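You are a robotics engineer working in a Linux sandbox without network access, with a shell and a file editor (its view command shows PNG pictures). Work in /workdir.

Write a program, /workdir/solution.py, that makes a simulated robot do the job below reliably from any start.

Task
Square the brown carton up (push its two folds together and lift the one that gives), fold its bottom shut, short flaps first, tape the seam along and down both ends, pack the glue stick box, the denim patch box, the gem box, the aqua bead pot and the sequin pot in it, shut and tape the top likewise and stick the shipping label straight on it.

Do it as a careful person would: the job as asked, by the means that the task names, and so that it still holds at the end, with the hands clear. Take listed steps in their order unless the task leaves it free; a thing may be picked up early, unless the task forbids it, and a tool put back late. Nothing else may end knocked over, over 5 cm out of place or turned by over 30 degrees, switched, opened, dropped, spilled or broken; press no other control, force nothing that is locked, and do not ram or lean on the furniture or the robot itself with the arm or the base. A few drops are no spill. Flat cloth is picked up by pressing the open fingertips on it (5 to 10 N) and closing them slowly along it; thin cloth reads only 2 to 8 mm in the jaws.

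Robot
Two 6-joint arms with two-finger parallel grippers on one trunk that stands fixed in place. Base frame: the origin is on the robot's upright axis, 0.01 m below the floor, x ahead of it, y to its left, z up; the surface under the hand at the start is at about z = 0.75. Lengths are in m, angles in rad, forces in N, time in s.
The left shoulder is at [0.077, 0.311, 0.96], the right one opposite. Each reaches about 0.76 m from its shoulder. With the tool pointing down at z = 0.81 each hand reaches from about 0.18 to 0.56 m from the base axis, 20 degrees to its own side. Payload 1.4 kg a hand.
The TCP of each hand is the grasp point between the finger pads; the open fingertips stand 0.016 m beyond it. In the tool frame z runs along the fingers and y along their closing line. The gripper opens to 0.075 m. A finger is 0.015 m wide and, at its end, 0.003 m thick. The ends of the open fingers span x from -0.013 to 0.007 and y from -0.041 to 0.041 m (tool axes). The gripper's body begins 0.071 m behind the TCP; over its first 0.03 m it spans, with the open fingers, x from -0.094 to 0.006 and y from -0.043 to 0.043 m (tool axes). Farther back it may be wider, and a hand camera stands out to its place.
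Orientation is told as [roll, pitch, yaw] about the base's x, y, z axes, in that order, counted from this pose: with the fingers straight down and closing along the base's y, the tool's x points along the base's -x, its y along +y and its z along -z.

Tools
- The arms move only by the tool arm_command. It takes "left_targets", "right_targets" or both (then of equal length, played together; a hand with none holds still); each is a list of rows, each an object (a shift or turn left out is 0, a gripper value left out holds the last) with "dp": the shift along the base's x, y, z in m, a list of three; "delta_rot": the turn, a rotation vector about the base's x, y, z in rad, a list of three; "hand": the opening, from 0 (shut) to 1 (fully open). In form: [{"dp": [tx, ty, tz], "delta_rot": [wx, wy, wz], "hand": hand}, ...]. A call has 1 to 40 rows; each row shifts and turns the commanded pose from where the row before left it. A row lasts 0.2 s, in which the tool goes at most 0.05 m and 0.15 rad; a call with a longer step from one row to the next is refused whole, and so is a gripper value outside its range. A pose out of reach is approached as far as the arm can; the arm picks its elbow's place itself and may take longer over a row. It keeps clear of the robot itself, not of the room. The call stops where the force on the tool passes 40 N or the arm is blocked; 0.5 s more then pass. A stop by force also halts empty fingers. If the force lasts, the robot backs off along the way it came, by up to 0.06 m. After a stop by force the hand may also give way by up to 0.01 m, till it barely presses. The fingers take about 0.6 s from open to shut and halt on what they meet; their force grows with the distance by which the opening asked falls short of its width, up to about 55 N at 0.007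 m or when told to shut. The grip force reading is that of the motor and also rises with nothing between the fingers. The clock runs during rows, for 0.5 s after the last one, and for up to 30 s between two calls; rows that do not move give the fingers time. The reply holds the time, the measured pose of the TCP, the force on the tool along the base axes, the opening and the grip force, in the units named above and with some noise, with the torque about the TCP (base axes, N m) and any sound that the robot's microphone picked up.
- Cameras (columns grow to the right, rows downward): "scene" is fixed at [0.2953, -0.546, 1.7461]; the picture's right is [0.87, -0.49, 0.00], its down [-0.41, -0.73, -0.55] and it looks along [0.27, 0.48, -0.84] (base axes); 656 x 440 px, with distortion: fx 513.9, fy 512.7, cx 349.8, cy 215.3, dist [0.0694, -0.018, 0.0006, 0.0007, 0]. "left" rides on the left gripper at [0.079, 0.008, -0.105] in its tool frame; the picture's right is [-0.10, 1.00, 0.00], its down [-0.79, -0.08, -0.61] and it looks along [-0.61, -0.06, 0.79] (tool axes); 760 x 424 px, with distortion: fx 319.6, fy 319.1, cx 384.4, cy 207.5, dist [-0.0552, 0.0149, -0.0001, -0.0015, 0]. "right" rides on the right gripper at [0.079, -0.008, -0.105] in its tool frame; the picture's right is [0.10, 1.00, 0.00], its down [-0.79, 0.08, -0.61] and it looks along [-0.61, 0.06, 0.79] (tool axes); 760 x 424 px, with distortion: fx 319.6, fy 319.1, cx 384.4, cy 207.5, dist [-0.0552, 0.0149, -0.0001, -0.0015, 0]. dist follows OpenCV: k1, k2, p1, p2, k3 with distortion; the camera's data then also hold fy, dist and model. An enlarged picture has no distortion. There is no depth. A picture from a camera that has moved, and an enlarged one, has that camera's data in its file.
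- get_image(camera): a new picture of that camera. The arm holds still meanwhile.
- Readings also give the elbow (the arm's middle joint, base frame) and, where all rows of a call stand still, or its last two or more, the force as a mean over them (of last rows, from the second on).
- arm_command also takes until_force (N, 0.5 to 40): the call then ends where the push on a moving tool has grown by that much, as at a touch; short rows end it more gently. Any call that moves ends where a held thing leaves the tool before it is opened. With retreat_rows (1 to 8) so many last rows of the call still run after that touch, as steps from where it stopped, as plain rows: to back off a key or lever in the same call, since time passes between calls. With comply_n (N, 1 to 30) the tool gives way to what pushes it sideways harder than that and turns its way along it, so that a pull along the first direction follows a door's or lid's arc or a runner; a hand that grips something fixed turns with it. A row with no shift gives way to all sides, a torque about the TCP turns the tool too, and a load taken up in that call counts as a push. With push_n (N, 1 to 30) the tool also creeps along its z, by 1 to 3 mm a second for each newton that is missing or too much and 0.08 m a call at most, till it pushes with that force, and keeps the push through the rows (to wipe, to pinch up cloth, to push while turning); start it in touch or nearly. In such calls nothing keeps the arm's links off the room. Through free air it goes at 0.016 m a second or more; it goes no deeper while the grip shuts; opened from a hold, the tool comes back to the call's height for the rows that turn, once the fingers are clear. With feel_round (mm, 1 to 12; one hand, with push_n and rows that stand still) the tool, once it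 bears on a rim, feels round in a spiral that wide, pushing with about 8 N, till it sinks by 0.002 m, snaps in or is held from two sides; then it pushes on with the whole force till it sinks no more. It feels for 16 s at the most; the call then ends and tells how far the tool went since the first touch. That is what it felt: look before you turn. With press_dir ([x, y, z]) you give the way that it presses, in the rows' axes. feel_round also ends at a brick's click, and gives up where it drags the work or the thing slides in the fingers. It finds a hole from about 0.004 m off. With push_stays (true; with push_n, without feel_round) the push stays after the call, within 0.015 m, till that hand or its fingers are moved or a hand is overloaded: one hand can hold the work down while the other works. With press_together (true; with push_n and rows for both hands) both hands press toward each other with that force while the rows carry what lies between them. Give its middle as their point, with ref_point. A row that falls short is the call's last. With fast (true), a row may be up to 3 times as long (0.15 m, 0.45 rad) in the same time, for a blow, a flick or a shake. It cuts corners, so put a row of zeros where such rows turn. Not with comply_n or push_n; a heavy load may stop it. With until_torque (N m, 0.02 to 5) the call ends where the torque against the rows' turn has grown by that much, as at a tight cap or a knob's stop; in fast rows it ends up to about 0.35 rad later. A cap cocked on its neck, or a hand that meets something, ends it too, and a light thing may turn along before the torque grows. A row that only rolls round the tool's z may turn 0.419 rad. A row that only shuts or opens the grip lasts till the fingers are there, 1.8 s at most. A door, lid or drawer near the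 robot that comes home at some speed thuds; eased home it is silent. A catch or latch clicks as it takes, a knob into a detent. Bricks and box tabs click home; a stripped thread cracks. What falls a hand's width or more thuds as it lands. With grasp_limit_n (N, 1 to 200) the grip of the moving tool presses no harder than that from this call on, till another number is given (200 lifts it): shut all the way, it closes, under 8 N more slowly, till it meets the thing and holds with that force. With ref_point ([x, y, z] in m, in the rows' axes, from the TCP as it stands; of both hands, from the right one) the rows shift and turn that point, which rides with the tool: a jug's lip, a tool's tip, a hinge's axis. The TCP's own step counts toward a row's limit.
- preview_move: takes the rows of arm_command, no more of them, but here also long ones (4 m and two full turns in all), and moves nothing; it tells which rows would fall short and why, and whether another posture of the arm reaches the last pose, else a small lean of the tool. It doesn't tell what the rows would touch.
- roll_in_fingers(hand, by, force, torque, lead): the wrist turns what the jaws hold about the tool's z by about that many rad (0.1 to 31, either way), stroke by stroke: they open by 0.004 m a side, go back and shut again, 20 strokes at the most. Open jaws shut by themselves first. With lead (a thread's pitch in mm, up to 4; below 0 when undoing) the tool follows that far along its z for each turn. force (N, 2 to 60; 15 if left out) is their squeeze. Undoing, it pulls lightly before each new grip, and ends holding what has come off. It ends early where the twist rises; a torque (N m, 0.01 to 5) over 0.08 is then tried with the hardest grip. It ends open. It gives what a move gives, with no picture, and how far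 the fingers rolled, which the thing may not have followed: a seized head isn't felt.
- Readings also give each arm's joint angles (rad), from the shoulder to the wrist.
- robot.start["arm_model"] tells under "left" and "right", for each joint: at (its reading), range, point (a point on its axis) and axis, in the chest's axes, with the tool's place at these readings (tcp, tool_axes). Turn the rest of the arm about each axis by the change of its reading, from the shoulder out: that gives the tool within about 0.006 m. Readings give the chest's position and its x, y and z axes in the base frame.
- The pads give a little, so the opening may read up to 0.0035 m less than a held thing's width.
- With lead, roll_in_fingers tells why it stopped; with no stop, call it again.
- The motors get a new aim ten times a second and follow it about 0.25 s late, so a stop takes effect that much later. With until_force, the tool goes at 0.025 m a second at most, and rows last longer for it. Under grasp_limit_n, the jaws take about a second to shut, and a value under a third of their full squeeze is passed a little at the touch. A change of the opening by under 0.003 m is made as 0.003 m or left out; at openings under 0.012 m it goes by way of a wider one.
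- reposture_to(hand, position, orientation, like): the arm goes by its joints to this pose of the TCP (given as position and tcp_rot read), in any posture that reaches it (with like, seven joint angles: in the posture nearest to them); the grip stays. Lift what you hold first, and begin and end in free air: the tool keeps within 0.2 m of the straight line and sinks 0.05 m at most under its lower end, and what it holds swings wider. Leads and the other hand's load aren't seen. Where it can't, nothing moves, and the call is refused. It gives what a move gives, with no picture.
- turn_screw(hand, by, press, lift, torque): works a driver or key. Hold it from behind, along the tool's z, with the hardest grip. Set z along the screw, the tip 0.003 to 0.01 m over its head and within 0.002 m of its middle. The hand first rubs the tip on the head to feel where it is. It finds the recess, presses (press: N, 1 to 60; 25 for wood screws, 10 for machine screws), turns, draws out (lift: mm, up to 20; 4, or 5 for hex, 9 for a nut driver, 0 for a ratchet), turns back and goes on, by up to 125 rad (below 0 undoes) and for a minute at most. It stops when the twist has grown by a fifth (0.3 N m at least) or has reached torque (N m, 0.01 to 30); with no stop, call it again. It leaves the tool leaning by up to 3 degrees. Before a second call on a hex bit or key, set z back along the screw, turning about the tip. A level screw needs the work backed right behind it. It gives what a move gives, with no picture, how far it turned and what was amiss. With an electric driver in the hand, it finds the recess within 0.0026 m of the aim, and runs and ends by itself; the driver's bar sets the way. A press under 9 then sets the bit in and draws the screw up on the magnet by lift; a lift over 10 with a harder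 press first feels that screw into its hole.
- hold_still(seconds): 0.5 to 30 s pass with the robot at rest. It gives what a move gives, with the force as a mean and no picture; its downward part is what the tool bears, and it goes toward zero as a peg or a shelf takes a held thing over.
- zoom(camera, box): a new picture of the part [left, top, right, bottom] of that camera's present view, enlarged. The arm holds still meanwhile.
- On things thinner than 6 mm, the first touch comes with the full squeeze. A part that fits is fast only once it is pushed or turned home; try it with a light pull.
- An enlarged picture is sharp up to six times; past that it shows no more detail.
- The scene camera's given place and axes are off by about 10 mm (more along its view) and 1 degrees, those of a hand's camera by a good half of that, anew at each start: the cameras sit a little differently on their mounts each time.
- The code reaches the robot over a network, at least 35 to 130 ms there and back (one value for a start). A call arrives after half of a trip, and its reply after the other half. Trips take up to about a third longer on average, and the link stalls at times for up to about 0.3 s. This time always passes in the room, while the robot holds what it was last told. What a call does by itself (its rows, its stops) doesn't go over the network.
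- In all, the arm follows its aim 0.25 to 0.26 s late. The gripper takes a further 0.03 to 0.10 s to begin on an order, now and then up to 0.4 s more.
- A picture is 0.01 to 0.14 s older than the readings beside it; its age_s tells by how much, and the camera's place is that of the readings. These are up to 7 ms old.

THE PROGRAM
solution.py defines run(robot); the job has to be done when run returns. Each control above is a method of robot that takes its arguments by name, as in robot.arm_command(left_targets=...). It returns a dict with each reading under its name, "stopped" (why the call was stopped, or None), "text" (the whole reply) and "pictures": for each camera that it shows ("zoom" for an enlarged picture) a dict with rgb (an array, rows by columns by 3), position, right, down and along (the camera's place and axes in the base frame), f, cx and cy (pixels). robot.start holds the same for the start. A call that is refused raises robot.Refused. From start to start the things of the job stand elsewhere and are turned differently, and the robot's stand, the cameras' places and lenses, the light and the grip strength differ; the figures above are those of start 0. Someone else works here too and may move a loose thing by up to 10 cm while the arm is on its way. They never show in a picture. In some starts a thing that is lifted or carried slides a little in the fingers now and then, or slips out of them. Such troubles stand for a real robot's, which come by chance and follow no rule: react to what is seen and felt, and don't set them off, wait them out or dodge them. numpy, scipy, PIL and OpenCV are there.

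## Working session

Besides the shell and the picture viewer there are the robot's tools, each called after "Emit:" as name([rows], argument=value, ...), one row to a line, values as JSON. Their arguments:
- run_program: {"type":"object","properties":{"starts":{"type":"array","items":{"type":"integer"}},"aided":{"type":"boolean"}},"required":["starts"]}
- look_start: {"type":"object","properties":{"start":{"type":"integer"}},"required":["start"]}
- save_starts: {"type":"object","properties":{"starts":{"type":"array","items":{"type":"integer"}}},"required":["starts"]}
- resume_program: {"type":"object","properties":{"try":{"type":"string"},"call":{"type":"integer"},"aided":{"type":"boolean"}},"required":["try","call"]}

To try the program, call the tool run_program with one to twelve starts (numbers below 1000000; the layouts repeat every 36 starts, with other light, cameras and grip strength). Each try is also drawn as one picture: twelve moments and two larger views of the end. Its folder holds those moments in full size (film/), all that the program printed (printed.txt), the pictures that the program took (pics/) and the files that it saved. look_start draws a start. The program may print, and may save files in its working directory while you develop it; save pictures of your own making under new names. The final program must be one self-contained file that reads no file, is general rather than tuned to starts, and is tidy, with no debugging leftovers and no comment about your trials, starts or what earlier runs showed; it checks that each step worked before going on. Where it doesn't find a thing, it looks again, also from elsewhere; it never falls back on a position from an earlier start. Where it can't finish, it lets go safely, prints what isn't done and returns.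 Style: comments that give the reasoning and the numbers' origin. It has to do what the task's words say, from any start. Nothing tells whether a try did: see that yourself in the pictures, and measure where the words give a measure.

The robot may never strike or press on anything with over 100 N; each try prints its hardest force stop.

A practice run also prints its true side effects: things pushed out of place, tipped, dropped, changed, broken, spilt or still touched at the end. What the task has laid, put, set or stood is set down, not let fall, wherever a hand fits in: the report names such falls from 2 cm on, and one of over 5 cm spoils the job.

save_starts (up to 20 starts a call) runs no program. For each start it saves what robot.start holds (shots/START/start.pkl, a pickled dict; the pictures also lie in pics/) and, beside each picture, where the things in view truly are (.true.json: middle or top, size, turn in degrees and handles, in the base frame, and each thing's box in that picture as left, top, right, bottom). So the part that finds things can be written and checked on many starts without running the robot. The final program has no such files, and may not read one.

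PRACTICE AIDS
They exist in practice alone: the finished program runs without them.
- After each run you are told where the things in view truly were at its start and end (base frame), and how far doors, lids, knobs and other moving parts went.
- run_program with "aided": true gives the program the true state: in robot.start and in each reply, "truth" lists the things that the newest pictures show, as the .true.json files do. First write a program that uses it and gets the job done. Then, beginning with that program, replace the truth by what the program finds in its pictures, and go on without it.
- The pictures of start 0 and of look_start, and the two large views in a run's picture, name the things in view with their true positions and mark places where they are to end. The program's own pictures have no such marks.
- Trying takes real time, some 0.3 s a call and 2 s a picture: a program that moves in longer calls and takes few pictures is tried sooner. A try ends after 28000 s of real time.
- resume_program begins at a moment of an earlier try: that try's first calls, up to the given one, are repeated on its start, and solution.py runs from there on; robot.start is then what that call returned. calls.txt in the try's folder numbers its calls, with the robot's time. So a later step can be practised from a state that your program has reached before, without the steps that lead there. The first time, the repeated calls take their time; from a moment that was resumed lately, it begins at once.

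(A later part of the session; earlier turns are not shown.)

View /workdir/dev/m.png

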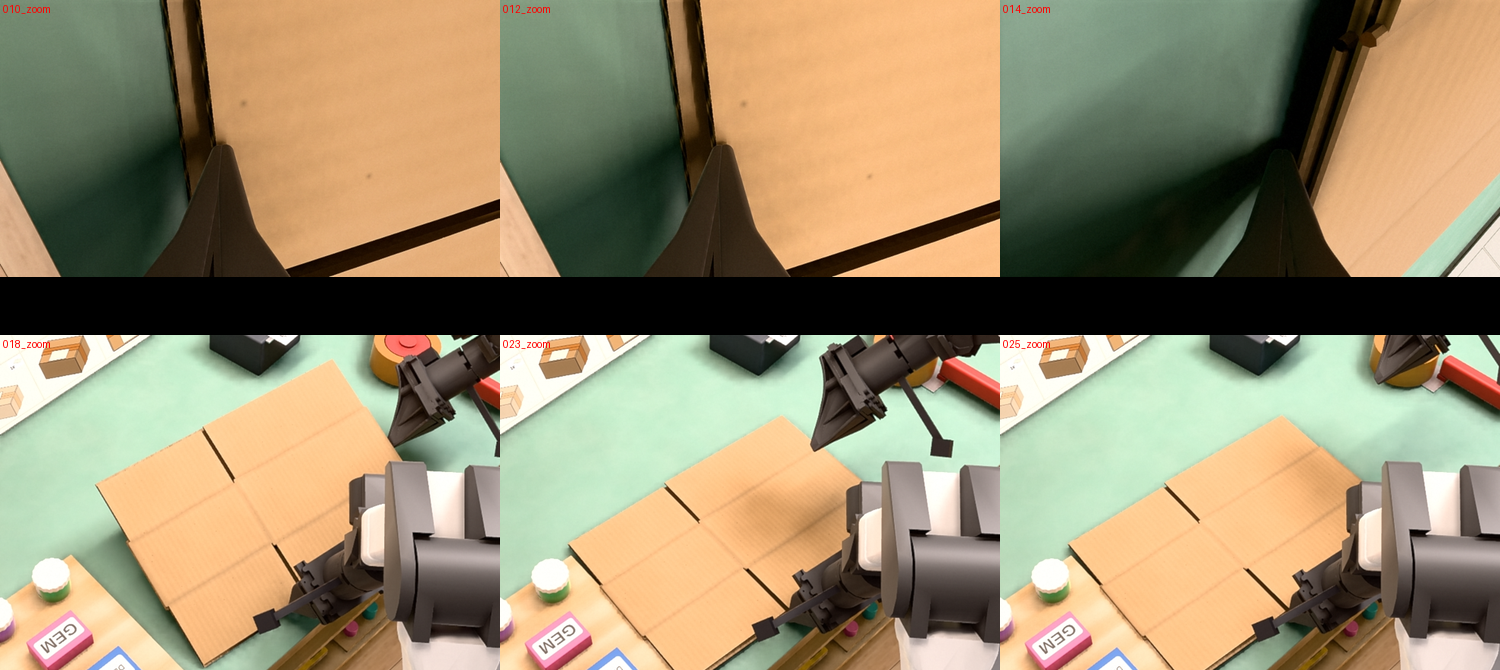

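```bash
cd /workdir && ls && ls dev runs && cat dev/k1_base.py
```

```text
dev
pics
runs
shots
solution.py
start0
dev:
L
build.py
devlib.py
e1.py
k1_base.py
k2_arms.py
m.png
mont.py
t1.py
tab.py
util.py

runs:
002_start1
004_start6
005_start0
006_start0
007_start10
007_start35
008_start28
009_start27
010_start0
011_start24
012_start23
013_start24
014_start24
import numpy as np
import cv2
from scipy.optimize import least_squares, minimize
from scipy.spatial.transform import Rotation

# ----------------------------------------------------------------------------
# Geometry helpers
# ----------------------------------------------------------------------------
EX, EY, EZ = np.eye(3)
DEG = np.pi / 180
SIDES = ("left", "right")
TOOL_DOWN = np.diag([-1.0, 1.0, -1.0])  # tool axes at roll = pitch = yaw = 0


def vec(*values):
    return np.array(values, float)


def unit(v):
    v = np.asarray(v, float)
    return v / max(np.linalg.norm(v), 1e-12)


def rot(rotvec):
    return cv2.Rodrigues(np.array(rotvec, float))[0]


def rotvec(matrix):
    return Rotation.from_matrix(matrix).as_rotvec()


def wrap(angle, period=2 * np.pi):
    return (angle + period / 2) % period - period / 2


class Pose:
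    """A rigid frame: origin p and axes R (columns)."""

    def __init__(self, p=(0, 0, 0), R=None):
        self.p = np.array(p, float)
        self.R = np.eye(3) if R is None else np.array(R, float)

    def __matmul__(self, other):
        if isinstance(other, Pose):
            return Pose(self.p + self.R @ other.p, self.R @ other.R)
        return np.asarray(other, float) @ self.R.T + self.p

    def inv(self):
        return Pose(-self.R.T @ self.p, self.R.T)

    def shifted(self, d):
        return Pose(self.p + d, self.R)

    def turned(self, w, about=None):
        about = self.p if about is None else np.asarray(about, float)
        return Pose(about + rot(w) @ (self.p - about), rot(w) @ self.R)

    def toward(self, other, s):
        return Pose(self.p + s * (other.p - self.p), rot(s * rotvec(other.R @ self.R.T)) @ self.R)

    def gap(self, other):
        return np.linalg.norm(other.p - self.p), np.linalg.norm(rotvec(other.R @ self.R.T))

    @property
    def yaw(self):
        return np.arctan2(self.R[1, 0], self.R[0, 0])


def planar(x, y, z, yaw):
    return Pose((x, y, z), rot(EZ * yaw))


def tool_axes(fingers, camera_side):
    """Tool axes from the way the fingers point and the side that the hand camera is on."""
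    z = unit(fingers)
    x = unit(np.asarray(camera_side, float) - z * np.dot(camera_side, z))
    return np.column_stack([x, np.cross(z, x), z])


def down(yaw=0.0, lean=0.0, roll=0.0):
    """Fingers down, their tips swung by `lean` away from the camera and by `roll` to the left."""
    return rot(EZ * yaw) @ rot(EX * roll) @ rot(-EY * lean) @ TOOL_DOWN


# ----------------------------------------------------------------------------
# Arm kinematics (lengths and ranges are those of robot.start["arm_model"])
# ----------------------------------------------------------------------------
ARM_ROOT = {"left": vec(0.06, 0.3, 0.96), "right": vec(0.06, -0.3, 0.96)}
MIRROR = {"left": -1.0, "right": 1.0}
SHOULDER_OUT, UPPER_ARM, FOREARM, FOREARM_KINK, WRIST_LINK = 0.02, 0.264, 0.2522, 0.2402, 0.074
WRIST_TO_TCP = vec(0.044, 0.0, 0.1663)  # tool axes, from where the last two joint axes cross
JOINT_LOW = vec(-2.583, -1.536, 0.035, -1.536, 0.035, -2.059)
JOINT_HIGH = vec(3.019, 2.059, 3.054, 1.536, 3.107, 2.059)


def arm_posture(side, pose):
    """Joint angles for a TCP pose, the margin to the nearest limit (rad) and the joints' places."""
    root, mirror = ARM_ROOT[side], MIRROR[side]
    wrist = pose.p - pose.R @ WRIST_TO_TCP
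    heading = np.arctan2(wrist[1] - root[1], wrist[0] - root[0])
    out = vec(np.cos(heading), np.sin(heading), 0)
    across = vec(-out[1], out[0], 0)
    fingers = pose.R[:, 2]
    pitch = np.arctan2(fingers @ out, fingers[2]) % (2 * np.pi)
    link = np.sin(pitch) * out + np.cos(pitch) * EZ
    normal = np.sin(pitch) * EZ - np.cos(pitch) * out
    swing = np.arcsin(np.clip(fingers @ across, -1, 1))
    roll = np.arctan2(-pose.R[:, 1] @ normal, -pose.R[:, 0] @ normal)
    shoulder = root + SHOULDER_OUT * out
    forearm_end = wrist - WRIST_LINK * link
    span = forearm_end - shoulder
    reach = np.linalg.norm(span)
    cos_bend = (reach**2 - UPPER_ARM**2 - FOREARM**2) / (2 * UPPER_ARM * FOREARM)
    bend = np.arccos(np.clip(cos_bend, -1, 1))
    upper = np.arctan2(span @ out, span[2]) - np.arctan2(FOREARM * np.sin(bend), UPPER_ARM + FOREARM * np.cos(bend))
    q = vec(mirror * heading, upper, bend + FOREARM_KINK, pitch - upper - bend - FOREARM_KINK,
            np.pi / 2 - mirror * swing, -mirror * roll)
    # A nearly straight elbow counts as a limit too: there the arm can't yield or go on.
    stretch = bend - 0.2 if cos_bend < 1 else -0.2 - 3 * (cos_bend - 1)
    margin = min((q - JOINT_LOW).min(), (JOINT_HIGH - q).min(), stretch)
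    elbow = shoulder + UPPER_ARM * (np.sin(upper) * out + np.cos(upper) * EZ)
    return q, margin, np.array([shoulder, elbow, forearm_end, wrist])


def tool_pose(side, q):
    """The TCP pose for six joint angles."""
    mirror = MIRROR[side]
    turn = rot(EZ * mirror * q[0])
    pitches = np.array([q[1], q[1] + q[2] - FOREARM_KINK, q[1] + q[2] + q[3]])
    lengths = vec(UPPER_ARM, FOREARM, WRIST_LINK)
    wrist = ARM_ROOT[side] + turn @ vec(SHOULDER_OUT + lengths @ np.sin(pitches), 0, lengths @ np.cos(pitches))
    R = (turn @ rot(EY * (pitches[2] - np.pi)) @ rot(EX * mirror * (np.pi / 2 - q[4]))
         @ rot(-EZ * mirror * q[5]) @ TOOL_DOWN)
    return Pose(wrist + R @ WRIST_TO_TCP, R)


def jacobian(side, q):
    """TCP shift (rows 0-2) and turn (rows 3-5) per radian of each joint."""
    here = tool_pose(side, q)
    nudged = [tool_pose(side, q + 1e-5 * e) for e in np.eye(6)]
    return np.array([np.r_[n.p - here.p, rotvec(n.R @ here.R.T)] for n in nudged]).T / 1e-5


def margin(side, pose):
    return arm_posture(side, pose)[1]


def read_pose(reply, side):
    return Pose(reply[side + "_position"], Rotation.from_euler("xyz", reply[side + "_tcp_rot"]).as_matrix() @ TOOL_DOWN)
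```

```bash
cd /workdir && cat dev/k2_arms.py dev/devlib.py dev/build.py dev/e1.py dev/L dev/util.py dev/mont.py
```

```text
# ----------------------------------------------------------------------------
# Moving the arms
# ----------------------------------------------------------------------------
ROW_TIME, MAX_ROWS, FULL_OPENING = 0.2, 40, 0.075
ROW_SHIFT, ROW_TURN = 0.049, 0.147
# Friction leaves each joint this far (rad) behind its command, as aim and reading show in free air.
JOINT_LAG = vec(0.008, 0.019, 0.018, 0.016, 0.014, 0.011)
JOINT_BIAS = vec(0.0, -0.001, -0.003, 0.0, 0.0, 0.0)
JOINT_STIFFNESS = vec(80, 80, 80, 10, 10, 10)  # N m per rad


class Failed(Exception):
    """A step did not work and could not be put right."""


class Arms:
    """Absolute moves for both hands on top of the robot's relative rows.

    `aim` is where a hand is wanted. What is `sent` leads it, joint by joint, by the lag that
    friction causes in the direction that the joint is going, and by a trim from the readings.
    """

    def __init__(self, robot):
        self.robot = robot
        self.reply = robot.start
        self.aim, self.sent, self.going, self.trim, self.push, self.wanted = {}, {}, {}, {}, {}, {}
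        for side in SIDES:
            self.resync(side)

    def resync(self, side):
        self.aim[side] = self.sent[side] = self.pose(side)
        self.going[side], self.trim[side], self.push[side] = np.zeros((3, 6))
        self.wanted[side] = arm_posture(side, self.aim[side])[0]

    def pose(self, side):
        return read_pose(self.reply, side)

    def force(self, side):
        return np.array(self.reply.get(side + "_mean force", self.reply[side + "_ft_force"]))

    def opening(self, side):
        return self.reply[side + "_gripper_width"]

    def _lead(self, side, goal, push):
        q, room, _ = arm_posture(side, goal)
        if room < -0.02 and room < margin(side, self.aim[side]) - 0.01:
            raise Failed(f"the {side} hand can't reach {np.round(goal.p, 3)}, joints {np.round(q, 2)}")
        if push.any():
            q = q + jacobian(side, q).T @ push / JOINT_STIFFNESS
        change = q - self.wanted[side]
        self.going[side] = np.clip(self.going[side] + change / 0.006, -1, 1)
        self.trim[side] = self.trim[side] * np.exp(-np.abs(change) / 0.3)
        self.aim[side], self.push[side], self.wanted[side] = goal, push, q
        q = q + JOINT_BIAS + JOINT_LAG * self.going[side] + self.trim[side]
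        return tool_pose(side, np.clip(q, JOINT_LOW + 0.005, JOINT_HIGH - 0.005))

    def play(self, paths, widths=None, push=None, **options):
        """Run lists of poses, one per row. Returns why the robot stopped, or None.

        `push` gives, per hand, the force (and torque) that it is to exert by the last row.
        """
        widths = widths or {}
        count = max(map(len, paths.values()))
        pushes = {}
        for side in paths:
            end = np.asarray((push or {}).get(side, self.push[side]), float)
            pushes[side] = np.linspace(self.push[side], np.pad(end, (0, 6 - len(end))), count + 1)[1:]
        steps, last = [], dict(self.sent)
        for i in range(count):
            goal = {side: self._lead(side, path[min(i, len(path) - 1)], pushes[side][i]) for side, path in paths.items()}
            n = int(max(np.max(np.divide(last[side].gap(goal[side]), (ROW_SHIFT, ROW_TURN))) for side in paths)) + 1
            steps += [{side: last[side].toward(goal[side], (k + 1) / n) for side in paths} for k in range(n)]
            last = goal
        for first in range(0, len(steps), MAX_ROWS):
            targets = {side + "_targets": [] for side in paths}
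            for step in steps[first:first + MAX_ROWS]:
                for side, goal in step.items():
                    here = self.sent[side]
                    row = {"dp": (goal.p - here.p).tolist(), "delta_rot": rotvec(goal.R @ here.R.T).tolist()}
                    if side in widths:
                        row["hand"] = float(np.clip(widths[side] / FULL_OPENING, 0, 1))
                    targets[side + "_targets"].append(row)
                    self.sent[side] = goal
            self.reply = self.robot.arm_command(**targets, **options)
            stopped = self.reply["stopped"] or ("out of reach" in self.reply["text"] and "out of reach")
            if stopped:
                for side in paths:
                    self.resync(side)
                return stopped
        return None

    def move(self, goals, widths=None, speed=0.18, **options):
        """Straight moves through one or more waypoints per hand, played together, easing out."""
        goals = {side: g if isinstance(g, list) else [g] for side, g in goals.items()}
        count = max(map(len, goals.values()))
        points = {side: [self.aim[side]] + g + g[-1:] * (count - len(g)) for side, g in goals.items()}
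        step = (speed * ROW_TIME, min(0.13, 5 * speed * ROW_TIME))
        lengths = [max(np.max(np.divide(p[i].gap(p[i + 1]), step)) for p in points.values()) + 1e-6
                   for i in range(count)]
        marks = np.r_[0, np.cumsum(lengths)]
        tail = min(0.7, 0.5 * marks[-1])
        times = np.r_[np.linspace(0, marks[-1] - tail, int(marks[-1] - tail) + 2)[1:], marks[-1] - 0.3 * tail, marks[-1]]
        places = np.minimum(np.interp(times, marks, np.arange(count + 1)), count - 1e-9)
        paths = {side: [p[int(s)].toward(p[int(s) + 1], s % 1) for s in places] for side, p in points.items()}
        return self.play(paths, widths, **options)

    def grip(self, widths, rows=5, **options):
        return self.play({side: [self.aim[side]] * rows for side in widths}, widths, **options)

    def settle(self, *sides, tolerance=0.0025, tries=4):
        """Trim the commands until the readings are at the aims. For hands in free air."""
        for _ in range(tries):
            off = [side for side in sides if self.pose(side).gap(self.aim[side])[0] > tolerance]
            if not off:
                return
            for side in off:
                error = arm_posture(side, self.aim[side])[0] - arm_posture(side, self.pose(side))[0]
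                going = np.clip(self.going[side] + error / 0.008, -1, 1)
                # A joint that is led the right way and still short needs more lead.
                self.trim[side] = self.trim[side] + error * np.where(self.going[side] * error > 0, 0.8, 0.3)
                self.going[side] = going
            self.play({side: [self.aim[side]] * 2 for side in off})


# ---- dev harness ----
import pickle, time, json, traceback
np.set_printoptions(precision=3, suppress=True, linewidth=220)
_LOG = open('log.txt', 'w')
def log(*a):
    print(*a, file=_LOG); _LOG.flush()
_SKIP = ('left_', 'right_', 'chest', 't:', 'left joints allow', 'right joints allow', 'taken', 'stops so far')
class Spy:
    def __init__(self, robot, n0=0):
        self._r = robot; self.start = robot.start; self.Refused = robot.Refused; self.n = n0
        self._c = None; self.truth = {}; self.arms = None; self.hist = []; self.seen = set(); self.state_fn = None; self.states = {}
        self._note(robot.start)
    def _note(self, r):
        self.seen = set()
        for t in r.get('truth') or []:
            self.truth[t['name']] = t; self.seen.add(t['name'])
    def carton(self):
        T = self.truth
        s = ''
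        if 'brown carton' in self.seen:
            c = T['brown carton']; s = f"C{c['centre']} y{c['yaw']:.0f} t{c['tilt']}"
        elif 'brown carton inside' in self.seen:
            c = T['brown carton inside']; s = f"I{c['top']} y{c['yaw']:.0f}"
        for k in sorted(self.seen):
            if 'now' in T[k] and abs(T[k]['now']) > 0.9: s += ' ' + ''.join(w[0] for w in k.split()[2:4]) + f"={T[k]['now']:.0f}"
        return s
    def __getattr__(self, name):
        f = getattr(self._r, name)
        def g(**k):
            if self.state_fn: self.states[self.n] = self.state_fn()
            r = f(**k); self.n += 1; self._note(r)
            rec = {a: b for a, b in r.items() if a != 'pictures'}; rec['n'] = self.n; rec['call'] = name
            if self.arms:
                rec['aim'] = {s: (p.p, p.R) for s, p in self.arms.aim.items()}; rec['sent'] = {s: (p.p, p.R) for s, p in self.arms.sent.items()}
                rec['push'] = dict(self.arms.push); rec['wanted'] = dict(self.arms.wanted); rec['going'] = dict(self.arms.going); rec['trim'] = dict(self.arms.trim)
            self.hist.append(rec)
            s = f"#{self.n} {name[:4]}"
            if name in ('get_image', 'zoom'): s += ' ' + k['camera'] + ' ' + self.carton()
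            if 'left_position' in r:
                s += f" t={r['t']}"
                for side in SIDES:
                    if side + '_targets' in k or k.get('hand') == side or name == 'hold_still':
                        P = read_pose(r, side)
                        s += f" | {side[0].upper()}{P.p}"
                        if self.arms:
                            A = self.arms.aim[side]
                            s += f" e{np.round((P.p - A.p) * 1000).astype(int)} r{np.round(rotvec(P.R @ A.R.T) / DEG).astype(int)}"
                        s += f" F{np.round(r.get(side + '_mean force', r[side + '_ft_force'])).astype(int)} w{r[side + '_gripper_width'] * 1000:.1f}"
                c = self.carton()
                if c != getattr(self, '_c', None): s += ' ' + c
                self._c = c
            ex = [l for l in r['text'].split('\n') if not l.startswith(_SKIP) and 'times; it has' not in l]
            if ex: s += '  !! ' + ' / '.join(ex)
            log(s)
            return r
        return g
    def save(self):
        if self.state_fn: self.states[self.n] = self.state_fn()
        pickle.dump(self.hist, open('hist.pkl', 'wb')); pickle.dump(self.states, open('states.pkl', 'wb'))

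def true_flat(robot):
    """frame: x toward top flaps, y to left; origin at left fold, on the table"""
    T = robot.truth; c = T['brown carton inside']; table = T['glue stick box']['foot_top_z'][0] - 0.008
    return planar(*c['top'][:2], table, (c['yaw'] + 90) * DEG) @ Pose((0.0448, 0.12, 0))

def peek(robot, at, size=0.3):
    """zoom the scene camera on a place"""
    c = SCENE0 or robot.start['pictures']['scene']
    d = np.asarray(at) - c['position']; z = d @ c['along']
    u, v = c['cx'] + c['f'] * (d @ c['right']) / z, c['cy'] + c['f'] * (d @ c['down']) / z
    h = c['f'] * size / z
    return robot.zoom(camera='scene', box=[int(max(0, u - h)), int(max(0, v - h * .67)), int(min(656, u + h)), int(min(440, v + h * .67))])

def run(robot):
    t0 = time.time()
    spy = Spy(robot, RESUME_N)
    arms = Arms(spy) if 'left_position' in spy.start else None
    if RESUME:
        h = pickle.loads(RESUME)
        spy.start = {**h['reply'], **spy.start}
        spy.truth = {**h['truth'], **spy.truth}
        arms = Arms(spy)
        arms.aim = {s: Pose(*a) for s, a in h['aim'].items()}
        arms.sent = {s: Pose(*a) for s, a in h['sent'].items()}; arms.going = h['going']; arms.push = h['push']; arms.wanted = h['wanted']; arms.trim = h['trim']
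        spy.saved = h.get('state')
    spy.arms = arms
    try:
        experiment(spy, arms)
    except Exception:
        log(traceback.format_exc()); print(traceback.format_exc()[-600:])
    spy.save()
    log('real time', round(time.time() - t0))
import sys,glob,pickle,json,os
exp=sys.argv[1]
src=''.join(open(f).read() for f in sorted(glob.glob('/workdir/dev/k[0-9]*.py')))
res=None;n=0;sc=None
if len(sys.argv)>2:
    d=glob.glob(f'/workdir/runs/{sys.argv[2]}*')[0]; n=int(sys.argv[3])
    H=[h for h in pickle.load(open(d+'/hist.pkl','rb')) if h['n']<=n]
    truth={}
    for h in H:
        for t in h.get('truth') or []: truth[t['name']]=t
    rep=[h for h in H if 'left_position' in h][-1]
    st=pickle.load(open(d+'/states.pkl','rb')).get(n)
    res=pickle.dumps({**{k:H[-1][k] for k in ('aim','sent','going','trim','push','wanted')},'reply':rep,'truth':truth,'state':st})
    s=int(os.path.basename(d).split('start')[1].split('_')[0])
    f=d+'/pics/000_scene.json'
    sc=json.load(open(f if os.path.exists(f) else f'/workdir/shots/{s}/pics/000_scene.json'))
    print('resume',os.path.basename(d),n)
src+=f"\nRESUME={res!r}\nRESUME_N={n}\nSCENE0={sc!r}\n"+open('/workdir/dev/devlib.py').read()+'\n'+''.join(open('/workdir/dev/'+e).read() for e in exp.split(','))
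open('/workdir/solution.py','w').write(src)
compile(src,'solution.py','exec')
def experiment(robot, A):
    L,R=SIDES
    C=true_flat(robot)
    def tip(p,Rm): return C@Pose(p,Rm)@Pose((-0.001,0,-0.016))
    def at(s): return C.inv()@(A.pose(s)@(0.001,0,0.016))
    RL=down(-0.6,0.2,-0.3); RR=down(1.57,0,-0.75)
    A.move({L:tip((0,-0.15,0.04),RL),R:tip((-0.16,-0.28,0.03),RR)},{L:0,R:0})
    A.move({L:tip((0,-0.15,0.01),RL),R:tip((-0.15,-0.28,0.0),RR)},speed=0.08)
    A.grip({L:0,R:0},rows=2,push={L:-EZ*10,R:-EZ*0})
    A.move({R:tip((-0.128,-0.28,0.0),RR)},speed=0.05)
    robot.zoom(camera=R,box=[280,110,480,222])
    for a in (15,40,70):
        t=a*DEG; r=0.07
        A.move({R:tip((-0.05-r*np.cos(t),-0.28,0.008+r*np.sin(t)),RR)},speed=0.05)
    robot.get_image(camera=R)
    A.move({R:tip((-0.16,-0.28,0.08),RR)},speed=0.08)
    robot.hold_still(seconds=3)
    robot.get_image(camera=R)
    C=true_flat(robot)
    RL2=down(-1.57,0,0.5); RR2=down(0,0.3,0.9)
    A.move({L:[tip((0,-0.1,0.1),RL),tip((-0.14,-0.1,0.1),RL2),tip((-0.14,-0.19,0.03),RL2)],R:[tip((-0.16,-0.4,0.12),RR),tip((0,-0.44,0.12),RR2),tip((0,-0.43,0.03),RR2)]},push={L:0*EZ})
    A.move({L:tip((-0.12,-0.19,0.01),RL2),R:tip((0,-0.425,0.0),RR2)},speed=0.08)
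    A.move({L:tip((-0.12,-0.19,0.004),RL2)},push={L:-EZ*8},speed=0.02)
    log('z1',at(L))
    robot.get_image(camera=L)
    A.move({R:tip((-0.02,-0.402,0),RR2)},speed=0.05)
    for a in (10,25,45,70,90):
        t=a*DEG; r=0.16
        A.move({R:tip((-0.02,-0.24-r*np.cos(t),r*np.sin(t)),RR2)},speed=0.08,push={R:0*EZ})
        if a in(25,90): peek(robot,C@(0,-0.2,0.05),0.35)
    A.move({R:tip((0,-0.36,0.2),RR2)},speed=0.08)
    peek(robot,C@(0,-0.2,0.05),0.35)
    robot.hold_still(seconds=5);robot.hold_still(seconds=10)
#!/bin/bash
# show log of newest run + montage
cd /workdir; d=$(ls -d runs/* | tail -1); echo $d; cut -c1-${W:-330} $d/log.txt | grep -v -E '^#[0-9]+ (zoom|get_)' | tail -${N:-60}; python3 dev/mont.py $(basename $d) "${1:-}" ${2:-3} ${3:-520}
import sys,glob,json,pickle,os
sys.path.insert(0,'/workdir/dev')
for _f in sorted(glob.glob('/workdir/dev/k[0-9]*.py')): exec(compile(open(_f).read(),_f,'exec'))
from PIL import Image
np.set_printoptions(precision=3,suppress=True,linewidth=200)
def loadpic(f):
    c=json.load(open(f[:-4]+'.json')); c={k:(np.array(v) if isinstance(v,list) else v) for k,v in c.items()}
    c['rgb']=np.array(Image.open(f).convert('RGB')); return c
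def rundir(n,s=None):
    return sorted(glob.glob(f'/workdir/runs/{int(n):03d}_start'+('*' if s is None else str(s))))[0]
def hist(n,s=None): return pickle.load(open(rundir(n,s)+'/hist.pkl','rb'))
def save(im,f='/workdir/dev/m.png'): Image.fromarray(im).save(f)
import sys,glob
from PIL import Image,ImageDraw
# usage: mont.py run [pattern|n,n,..] [cols] [width]
d=sorted(glob.glob(f'/workdir/runs/{sys.argv[1]}*'))[-1]
pat=sys.argv[2] if len(sys.argv)>2 else ''
cols=int(sys.argv[3]) if len(sys.argv)>3 else 3
w=int(sys.argv[4]) if len(sys.argv)>4 else 520
fs=sorted(glob.glob(d+'/pics/*.png'),key=lambda f:(int(f.split('/')[-1].split('_')[0]),f))
num=lambda f:int(f.split('/')[-1].split('_')[0])
if pat and pat[0].isdigit():
    if '-' in pat:
        a,b=map(int,pat.split('-')); fs=[f for f in fs if a<=num(f)<=b]
    else: fs=[f for f in fs if num(f) in list(map(int,pat.split(',')))]
else: fs=[f for f in fs if pat in f.split('/')[-1] and num(f)>0]
if not fs: sys.exit()
h=int(w*(0.67 if any(Image.open(f).width==656 for f in fs) else 0.56))
W=Image.new('RGB',(w*cols,h*((len(fs)+cols-1)//cols)))
for i,f in enumerate(fs):
    im=Image.open(f).convert('RGB'); im=im.resize((w,int(im.height*w/im.width)),Image.LANCZOS)
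    ImageDraw.Draw(im).text((3,3),f.split('/')[-1][:-4],fill=(255,0,0))
    W.paste(im,(w*(i%cols),h*(i//cols)))
W.save('/workdir/dev/m.png')
```

View /workdir/start0/pics/000_scene.png

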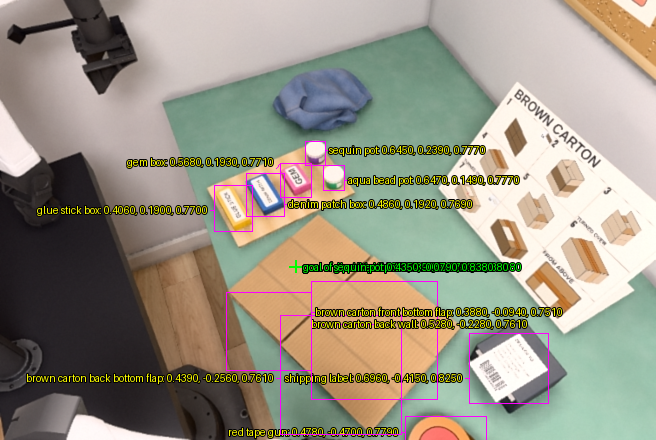

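```bash
cd /workdir && python3 -c "
import json
d=json.load(open('shots/24/pics/000_scene.true.json'))
for t in (d if isinstance(d,list) else d.get('things',d)): print(t)
"; cat runs/013_start24/log.txt | cut -c1-260
```

```text
{'name': 'brown carton', 'centre': [0.485, 0.009, 0.733], 'size': [0.24, 0.101, 0.004], 'yaw': -106.0, 'tilt': 0, 'foot_top_z': [0.731, 0.735], 'box': [317, 272, 425, 320]}
{'name': 'glue stick box', 'centre': [0.389, 0.277, 0.751], 'size': [0.11, 0.042, 0.024], 'yaw': 83.0, 'tilt': 0, 'foot_top_z': [0.739, 0.763], 'box': [289, 368, 360, 423]}
{'name': 'brown carton inside', 'top': [0.442, 0.021, 0.82], 'size': [0.228, 0.158], 'yaw': -106.0}
{'name': 'denim patch box', 'centre': [0.468, 0.267, 0.75], 'size': [0.1, 0.052, 0.022], 'yaw': 83.0, 'tilt': 0, 'foot_top_z': [0.739, 0.761], 'box': [260, 336, 328, 400]}
{'name': 'gem box', 'centre': [0.549, 0.257, 0.752], 'size': [0.07, 0.046, 0.026], 'yaw': 83.0, 'tilt': 0, 'foot_top_z': [0.739, 0.765], 'box': [240, 309, 290, 358]}
{'name': 'aqua bead pot', 'centre': [0.621, 0.203, 0.758], 'size': [0.048, 0.048, 0.038], 'yaw': 83.0, 'tilt': 0, 'foot_top_z': [0.739, 0.777], 'box': [245, 271, 274, 304]}
{'name': 'sequin pot', 'centre': [0.632, 0.292, 0.758], 'size': [0.048, 0.048, 0.038], 'yaw': 83.0, 'tilt': 0, 'foot_top_z': [0.739, 0.777], 'box': [201, 300, 233, 334]}
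{'name': 'shipping label', 'centre': [0.694, -0.367, 0.806], 'size': [0.076, 0.114, 0.0], 'yaw': -90.0, 'tilt': 0, 'foot_top_z': [0.806, 0.807], 'box': [390, 78, 450, 115]}
{'name': 'brown carton back bottom flap', 'centre': [0.349, -0.129, 0.743], 'handles': [[0.305, -0.157, 0.743]], 'moves': 'turns', 'axis': [-0.27, -0.96, 0.0], 'pivot': [0.391, -0.141, 0.743], 'now': 0.0, 'shut_open': [90.0, 0.0], 'box': [424, 220, 549, 307]}
{'name': 'brown carton front bottom flap', 'centre': [0.395, 0.035, 0.733], 'handles': [[0.372, 0.081, 0.733]], 'moves': 'turns', 'axis': [0.27, 0.96, 0.0], 'pivot': [0.437, 0.023, 0.733], 'now': 0.0, 'shut_open': [90.0, 0.0], 'box': [347, 274, 480, 357]}
{'name': 'brown carton left bottom flap', 'centre': [0.408, 0.067, 0.74], 'handles': [[0.367, 0.05, 0.741]], 'moves': 'turns', 'axis': [-0.27, -0.96, 0.03], 'pivot': [0.45, 0.056, 0.74], 'now': 0.0, 'shut_open': [90.0, 0.0], 'box': [346, 272, 449, 354]}
{'name': 'brown carton back wall', 'centre': [0.44, -0.154, 0.743], 'moves': 'turns', 'axis': [-0.96, 0.27, 0.0], 'pivot': [0.407, -0.27, 0.741], 'now': 178.0, 'shut_open': [90.0, 0.0], 'box': [390, 192, 516, 274]}
{'name': 'brown carton left wall', 'centre': [0.495, 0.043, 0.74], 'moves': 'turns', 'axis': [-0.96, 0.27, 0.0], 'pivot': [0.472, -0.039, 0.741], 'now': 2.0, 'shut_open': [90.0, 0.0], 'box': [318, 238, 420, 318]}
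{'name': 'brown carton back top flap', 'centre': [0.53, -0.18, 0.743], 'handles': [[0.564, -0.189, 0.743]], 'moves': 'turns', 'axis': [0.27, 0.96, 0.0], 'pivot': [0.488, -0.168, 0.743], 'now': 0.0, 'shut_open': [90.0, 0.0], 'box': [368, 164, 480, 236]}
{'name': 'brown carton front top flap', 'centre': [0.576, -0.016, 0.733], 'handles': [[0.609, -0.025, 0.733]], 'moves': 'turns', 'axis': [-0.27, -0.96, 0.0], 'pivot': [0.534, -0.004, 0.733], 'now': 0.0, 'shut_open': [90.0, 0.0], 'box': [296, 211, 391, 278]}
{'name': 'brown carton left top flap', 'centre': [0.581, 0.019, 0.74], 'handles': [[0.615, 0.01, 0.74]], 'moves': 'turns', 'axis': [0.27, 0.96, -0.03], 'pivot': [0.54, 0.031, 0.74], 'now': 0.0, 'shut_open': [90.0, 0.0], 'box': [296, 211, 390, 279]}
#1 arm_ t=4.0 | L[0.33  0.032 0.776] e[1 0 1] r[0 0 0] F[-2  6  4] w0.0 | R[ 0.394 -0.304  0.77 ] e[ 2 -4  0] r[-1  0  0] F[-6  4  4] w0.0 C[0.485, 0.009, 0.733] y-106 t0 bw=178 lw=2
#2 arm_ t=5.5 | L[0.327 0.033 0.748] e[-2  2  2] r[1 0 0] F[0 0 6] w0.0 | R[ 0.394 -0.302  0.742] e[ 1 -2  1] r[0 0 0] F[-4  3  6] w0.0
#3 arm_ t=6.5 | L[0.326 0.033 0.747] e[-3  1  2] r[ 0  0 -1] F[0 2 8] w0.0 | R[ 0.394 -0.302  0.742] e[ 1 -2  1] r[0 0 0] F[-3  0  6] w0.0
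z0 [-0.154 -0.139  0.002] [ 0.002 -0.432  0.001]
#4 arm_ t=7.9 | L[0.333 0.031 0.753] e[-1  1 -2] r[1 0 0] F[-1 -1 -5] w0.0
#5 arm_ t=8.9 | L[0.334 0.032 0.754] e[ 0  2 -1] r[1 0 0] F[-1 -1 -5] w0.0
#6 arm_ t=9.9 | L[0.335 0.03  0.756] e[1 0 1] r[0 0 0] F[ 0 -2 -4] w0.0
#7 arm_ t=11.6 | L[0.359 0.02  0.759] e[ 1 -3  9] r[-1 -1  0] F[-7  6  6] w0.0 C[0.495, 0.004, 0.733] y-106 t0 bw=178 lw=2
#8 zoom left C[0.495, 0.004, 0.733] y-106 t0 bw=178 lw=2
#9 arm_ t=13.1 | L[0.357 0.02  0.757] e[ 0 -3  7] r[-1  0  0] F[-1 -2 15] w0.0
z1 [-0.119 -0.143  0.012]
#10 zoom left C[0.495, 0.004, 0.733] y-106 t0 bw=178 lw=2
#11 arm_ t=14.9 | R[ 0.394 -0.281  0.743] e[ 3 -8  2] r[-1 -1 -1] F[  0 -11   2] w0.0
#12 zoom right C[0.495, 0.004, 0.733] y-106 t0 bw=178 lw=2 rw=2
#13 arm_ t=16.7 | R[ 0.391 -0.278  0.758] e[ -1 -10 -10] r[-3  1 -1] F[ 3 -8 -8] w0.0 C[0.494, 0.004, 0.749] y-106 t7 bw=178 lw=2 rw=2
#14 arm_ t=18.1 | R[ 0.397 -0.273  0.796] e[  1 -16 -13] r[-4  0 -2] F[ 4 -9 -7] w0.0 C[0.487, 0.013, 0.793] y-104 t26 bw=178 lw=2 rw=2
#15 zoom scene C[0.487, 0.013, 0.793] y-104 t26 bw=178 lw=2
#16 arm_ t=19.9 | R[ 0.407 -0.23   0.848] e[ 3 -4 -6] r[-2  0 -1] F[-1  0 -5] w0.0 C[0.503, 0.053, 0.737] y-101 t2 bb=-1 bt=-1 bw=178 lw=2
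#17 arm_ t=21.8 | R[ 0.419 -0.169  0.89 ] e[-1  0 -1] r[0 0 1] F[-1 -1 -6] w0.0
#18 arm_ t=23.4 | R[ 0.435 -0.116  0.9  ] e[0 1 0] r[0 0 0] F[-8 -2  3] w0.0
#19 zoom scene C[0.503, 0.053, 0.737] y-101 t2 bb=-1 bt=-1 bw=178 lw=2
#20 arm_ t=26.1 | R[ 0.423 -0.24   0.939] e[ 1 -2 -2] r[ 0  0 -1] F[-1  3 -4] w0.0
#21 zoom scene C[0.503, 0.053, 0.737] y-101 t2 bb=-1 bt=-1 bw=178 lw=2
#22 hold t=31.9 | L[0.353 0.028 0.747] e[-5  4 -3] r[0 1 1] F[-1 -1 11] w0.0 | R[ 0.422 -0.239  0.939] e[ 0 -2 -2] r[ 0  0 -1] F[ 0  2 -5] w0.0
#23 hold t=42.5 | L[0.353 0.028 0.747] e[-5  4 -3] r[0 1 1] F[-1 -1 11] w0.0 | R[ 0.422 -0.239  0.939] e[ 0 -2 -2] r[ 0  0 -1] F[ 0  2 -5] w0.0
real time 43
```

```bash
cd /workdir && cat > dev/dry.py <<'EOF'
# offline dry run of solution.py with an ideal robot (reach check only)
import sys,os,pickle,json,glob,tempfile
import numpy as np
from scipy.spatial.transform import Rotation
start=int(sys.argv[1])%36
src=open('/workdir/solution.py').read()
os.chdir(tempfile.mkdtemp())
G={'DRY':True}
exec(compile(src,'solution.py','exec'),G)
st=pickle.load(open(f'/workdir/shots/{start}/start.pkl','rb'))
truth={}
for f in glob.glob(f'/workdir/shots/{start}/pics/*.true.json'):
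    d=json.load(open(f))
    for t in (d if isinstance(d,list) else d.get('things',d)): truth[t['name']]=t
class Fake:
    class Refused(Exception): pass
    def __init__(s):
        s.start=dict(st); s.start['truth']=list(truth.values()); s.r=dict(s.start); s.r['text']=''; s.r['stopped']=None
        s.P={k:G['read_pose'](st,k) for k in G['SIDES']}; s.worst=(9,)
        if G.get('RESUME'):
            h=pickle.loads(G['RESUME']); s.P={k:G['Pose'](*v) for k,v in h['sent'].items()}
            s.start={'pictures':st['pictures'],**h['reply'],'truth':list(h['truth'].values())}; s.r={**s.start,'text':'','stopped':None}
        s.n=0
    def arm_command(s,**k):
        s.n+=1
        for side in G['SIDES']:
            for row in k.get(side+'_targets',[]):
                P=s.P[side]; s.P[side]=G['Pose'](P.p+row['dp'],G['rot'](row['delta_rot'])@P.R)
                if 'hand' in row: s.r[side+'_gripper_width']=row['hand']*.075
                m=G['margin'](side,s.P[side])
                if m<s.worst[0]: s.worst=(round(m,3),s.n,side,np.round(s.P[side].p,3))
            s.r[side+'_position']=list(s.P[side].p); s.r[side+'_tcp_rot']=list(Rotation.from_matrix(s.P[side].R@G['TOOL_DOWN']).as_euler('xyz'))
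        return dict(s.r)
    def hold_still(s,**k): s.n+=1; return dict(s.r)
    def get_image(s,camera): s.n+=1; return {'text':'','pictures':st['pictures']}
    def zoom(s,camera,box): s.n+=1; return {'text':'','pictures':{'zoom':st['pictures'][camera]}}
F=Fake(); G['run'](F); print('dry calls',F.n,'worst margin',F.worst)
EOF
cat > dev/B <<'EOF'
#!/bin/bash
# B exp start   |  B exp start runprefix call
cd /workdir; python3 dev/build.py $1 $3 $4 && python3 dev/dry.py $2
EOF
chmod +x dev/B
sed -i 's/RL=down(-0.6,0.2,-0.3)/RL=down(-0.6,0.55,-0.1)/; s/(0,-0.15,/(-0.02,-0.12,/g' dev/e1.py && dev/B e1.py 24
```

```text
dry calls 28 worst margin (np.float64(0.303), 1, 'left', array([0.249, 0.462, 0.96 ]))
```

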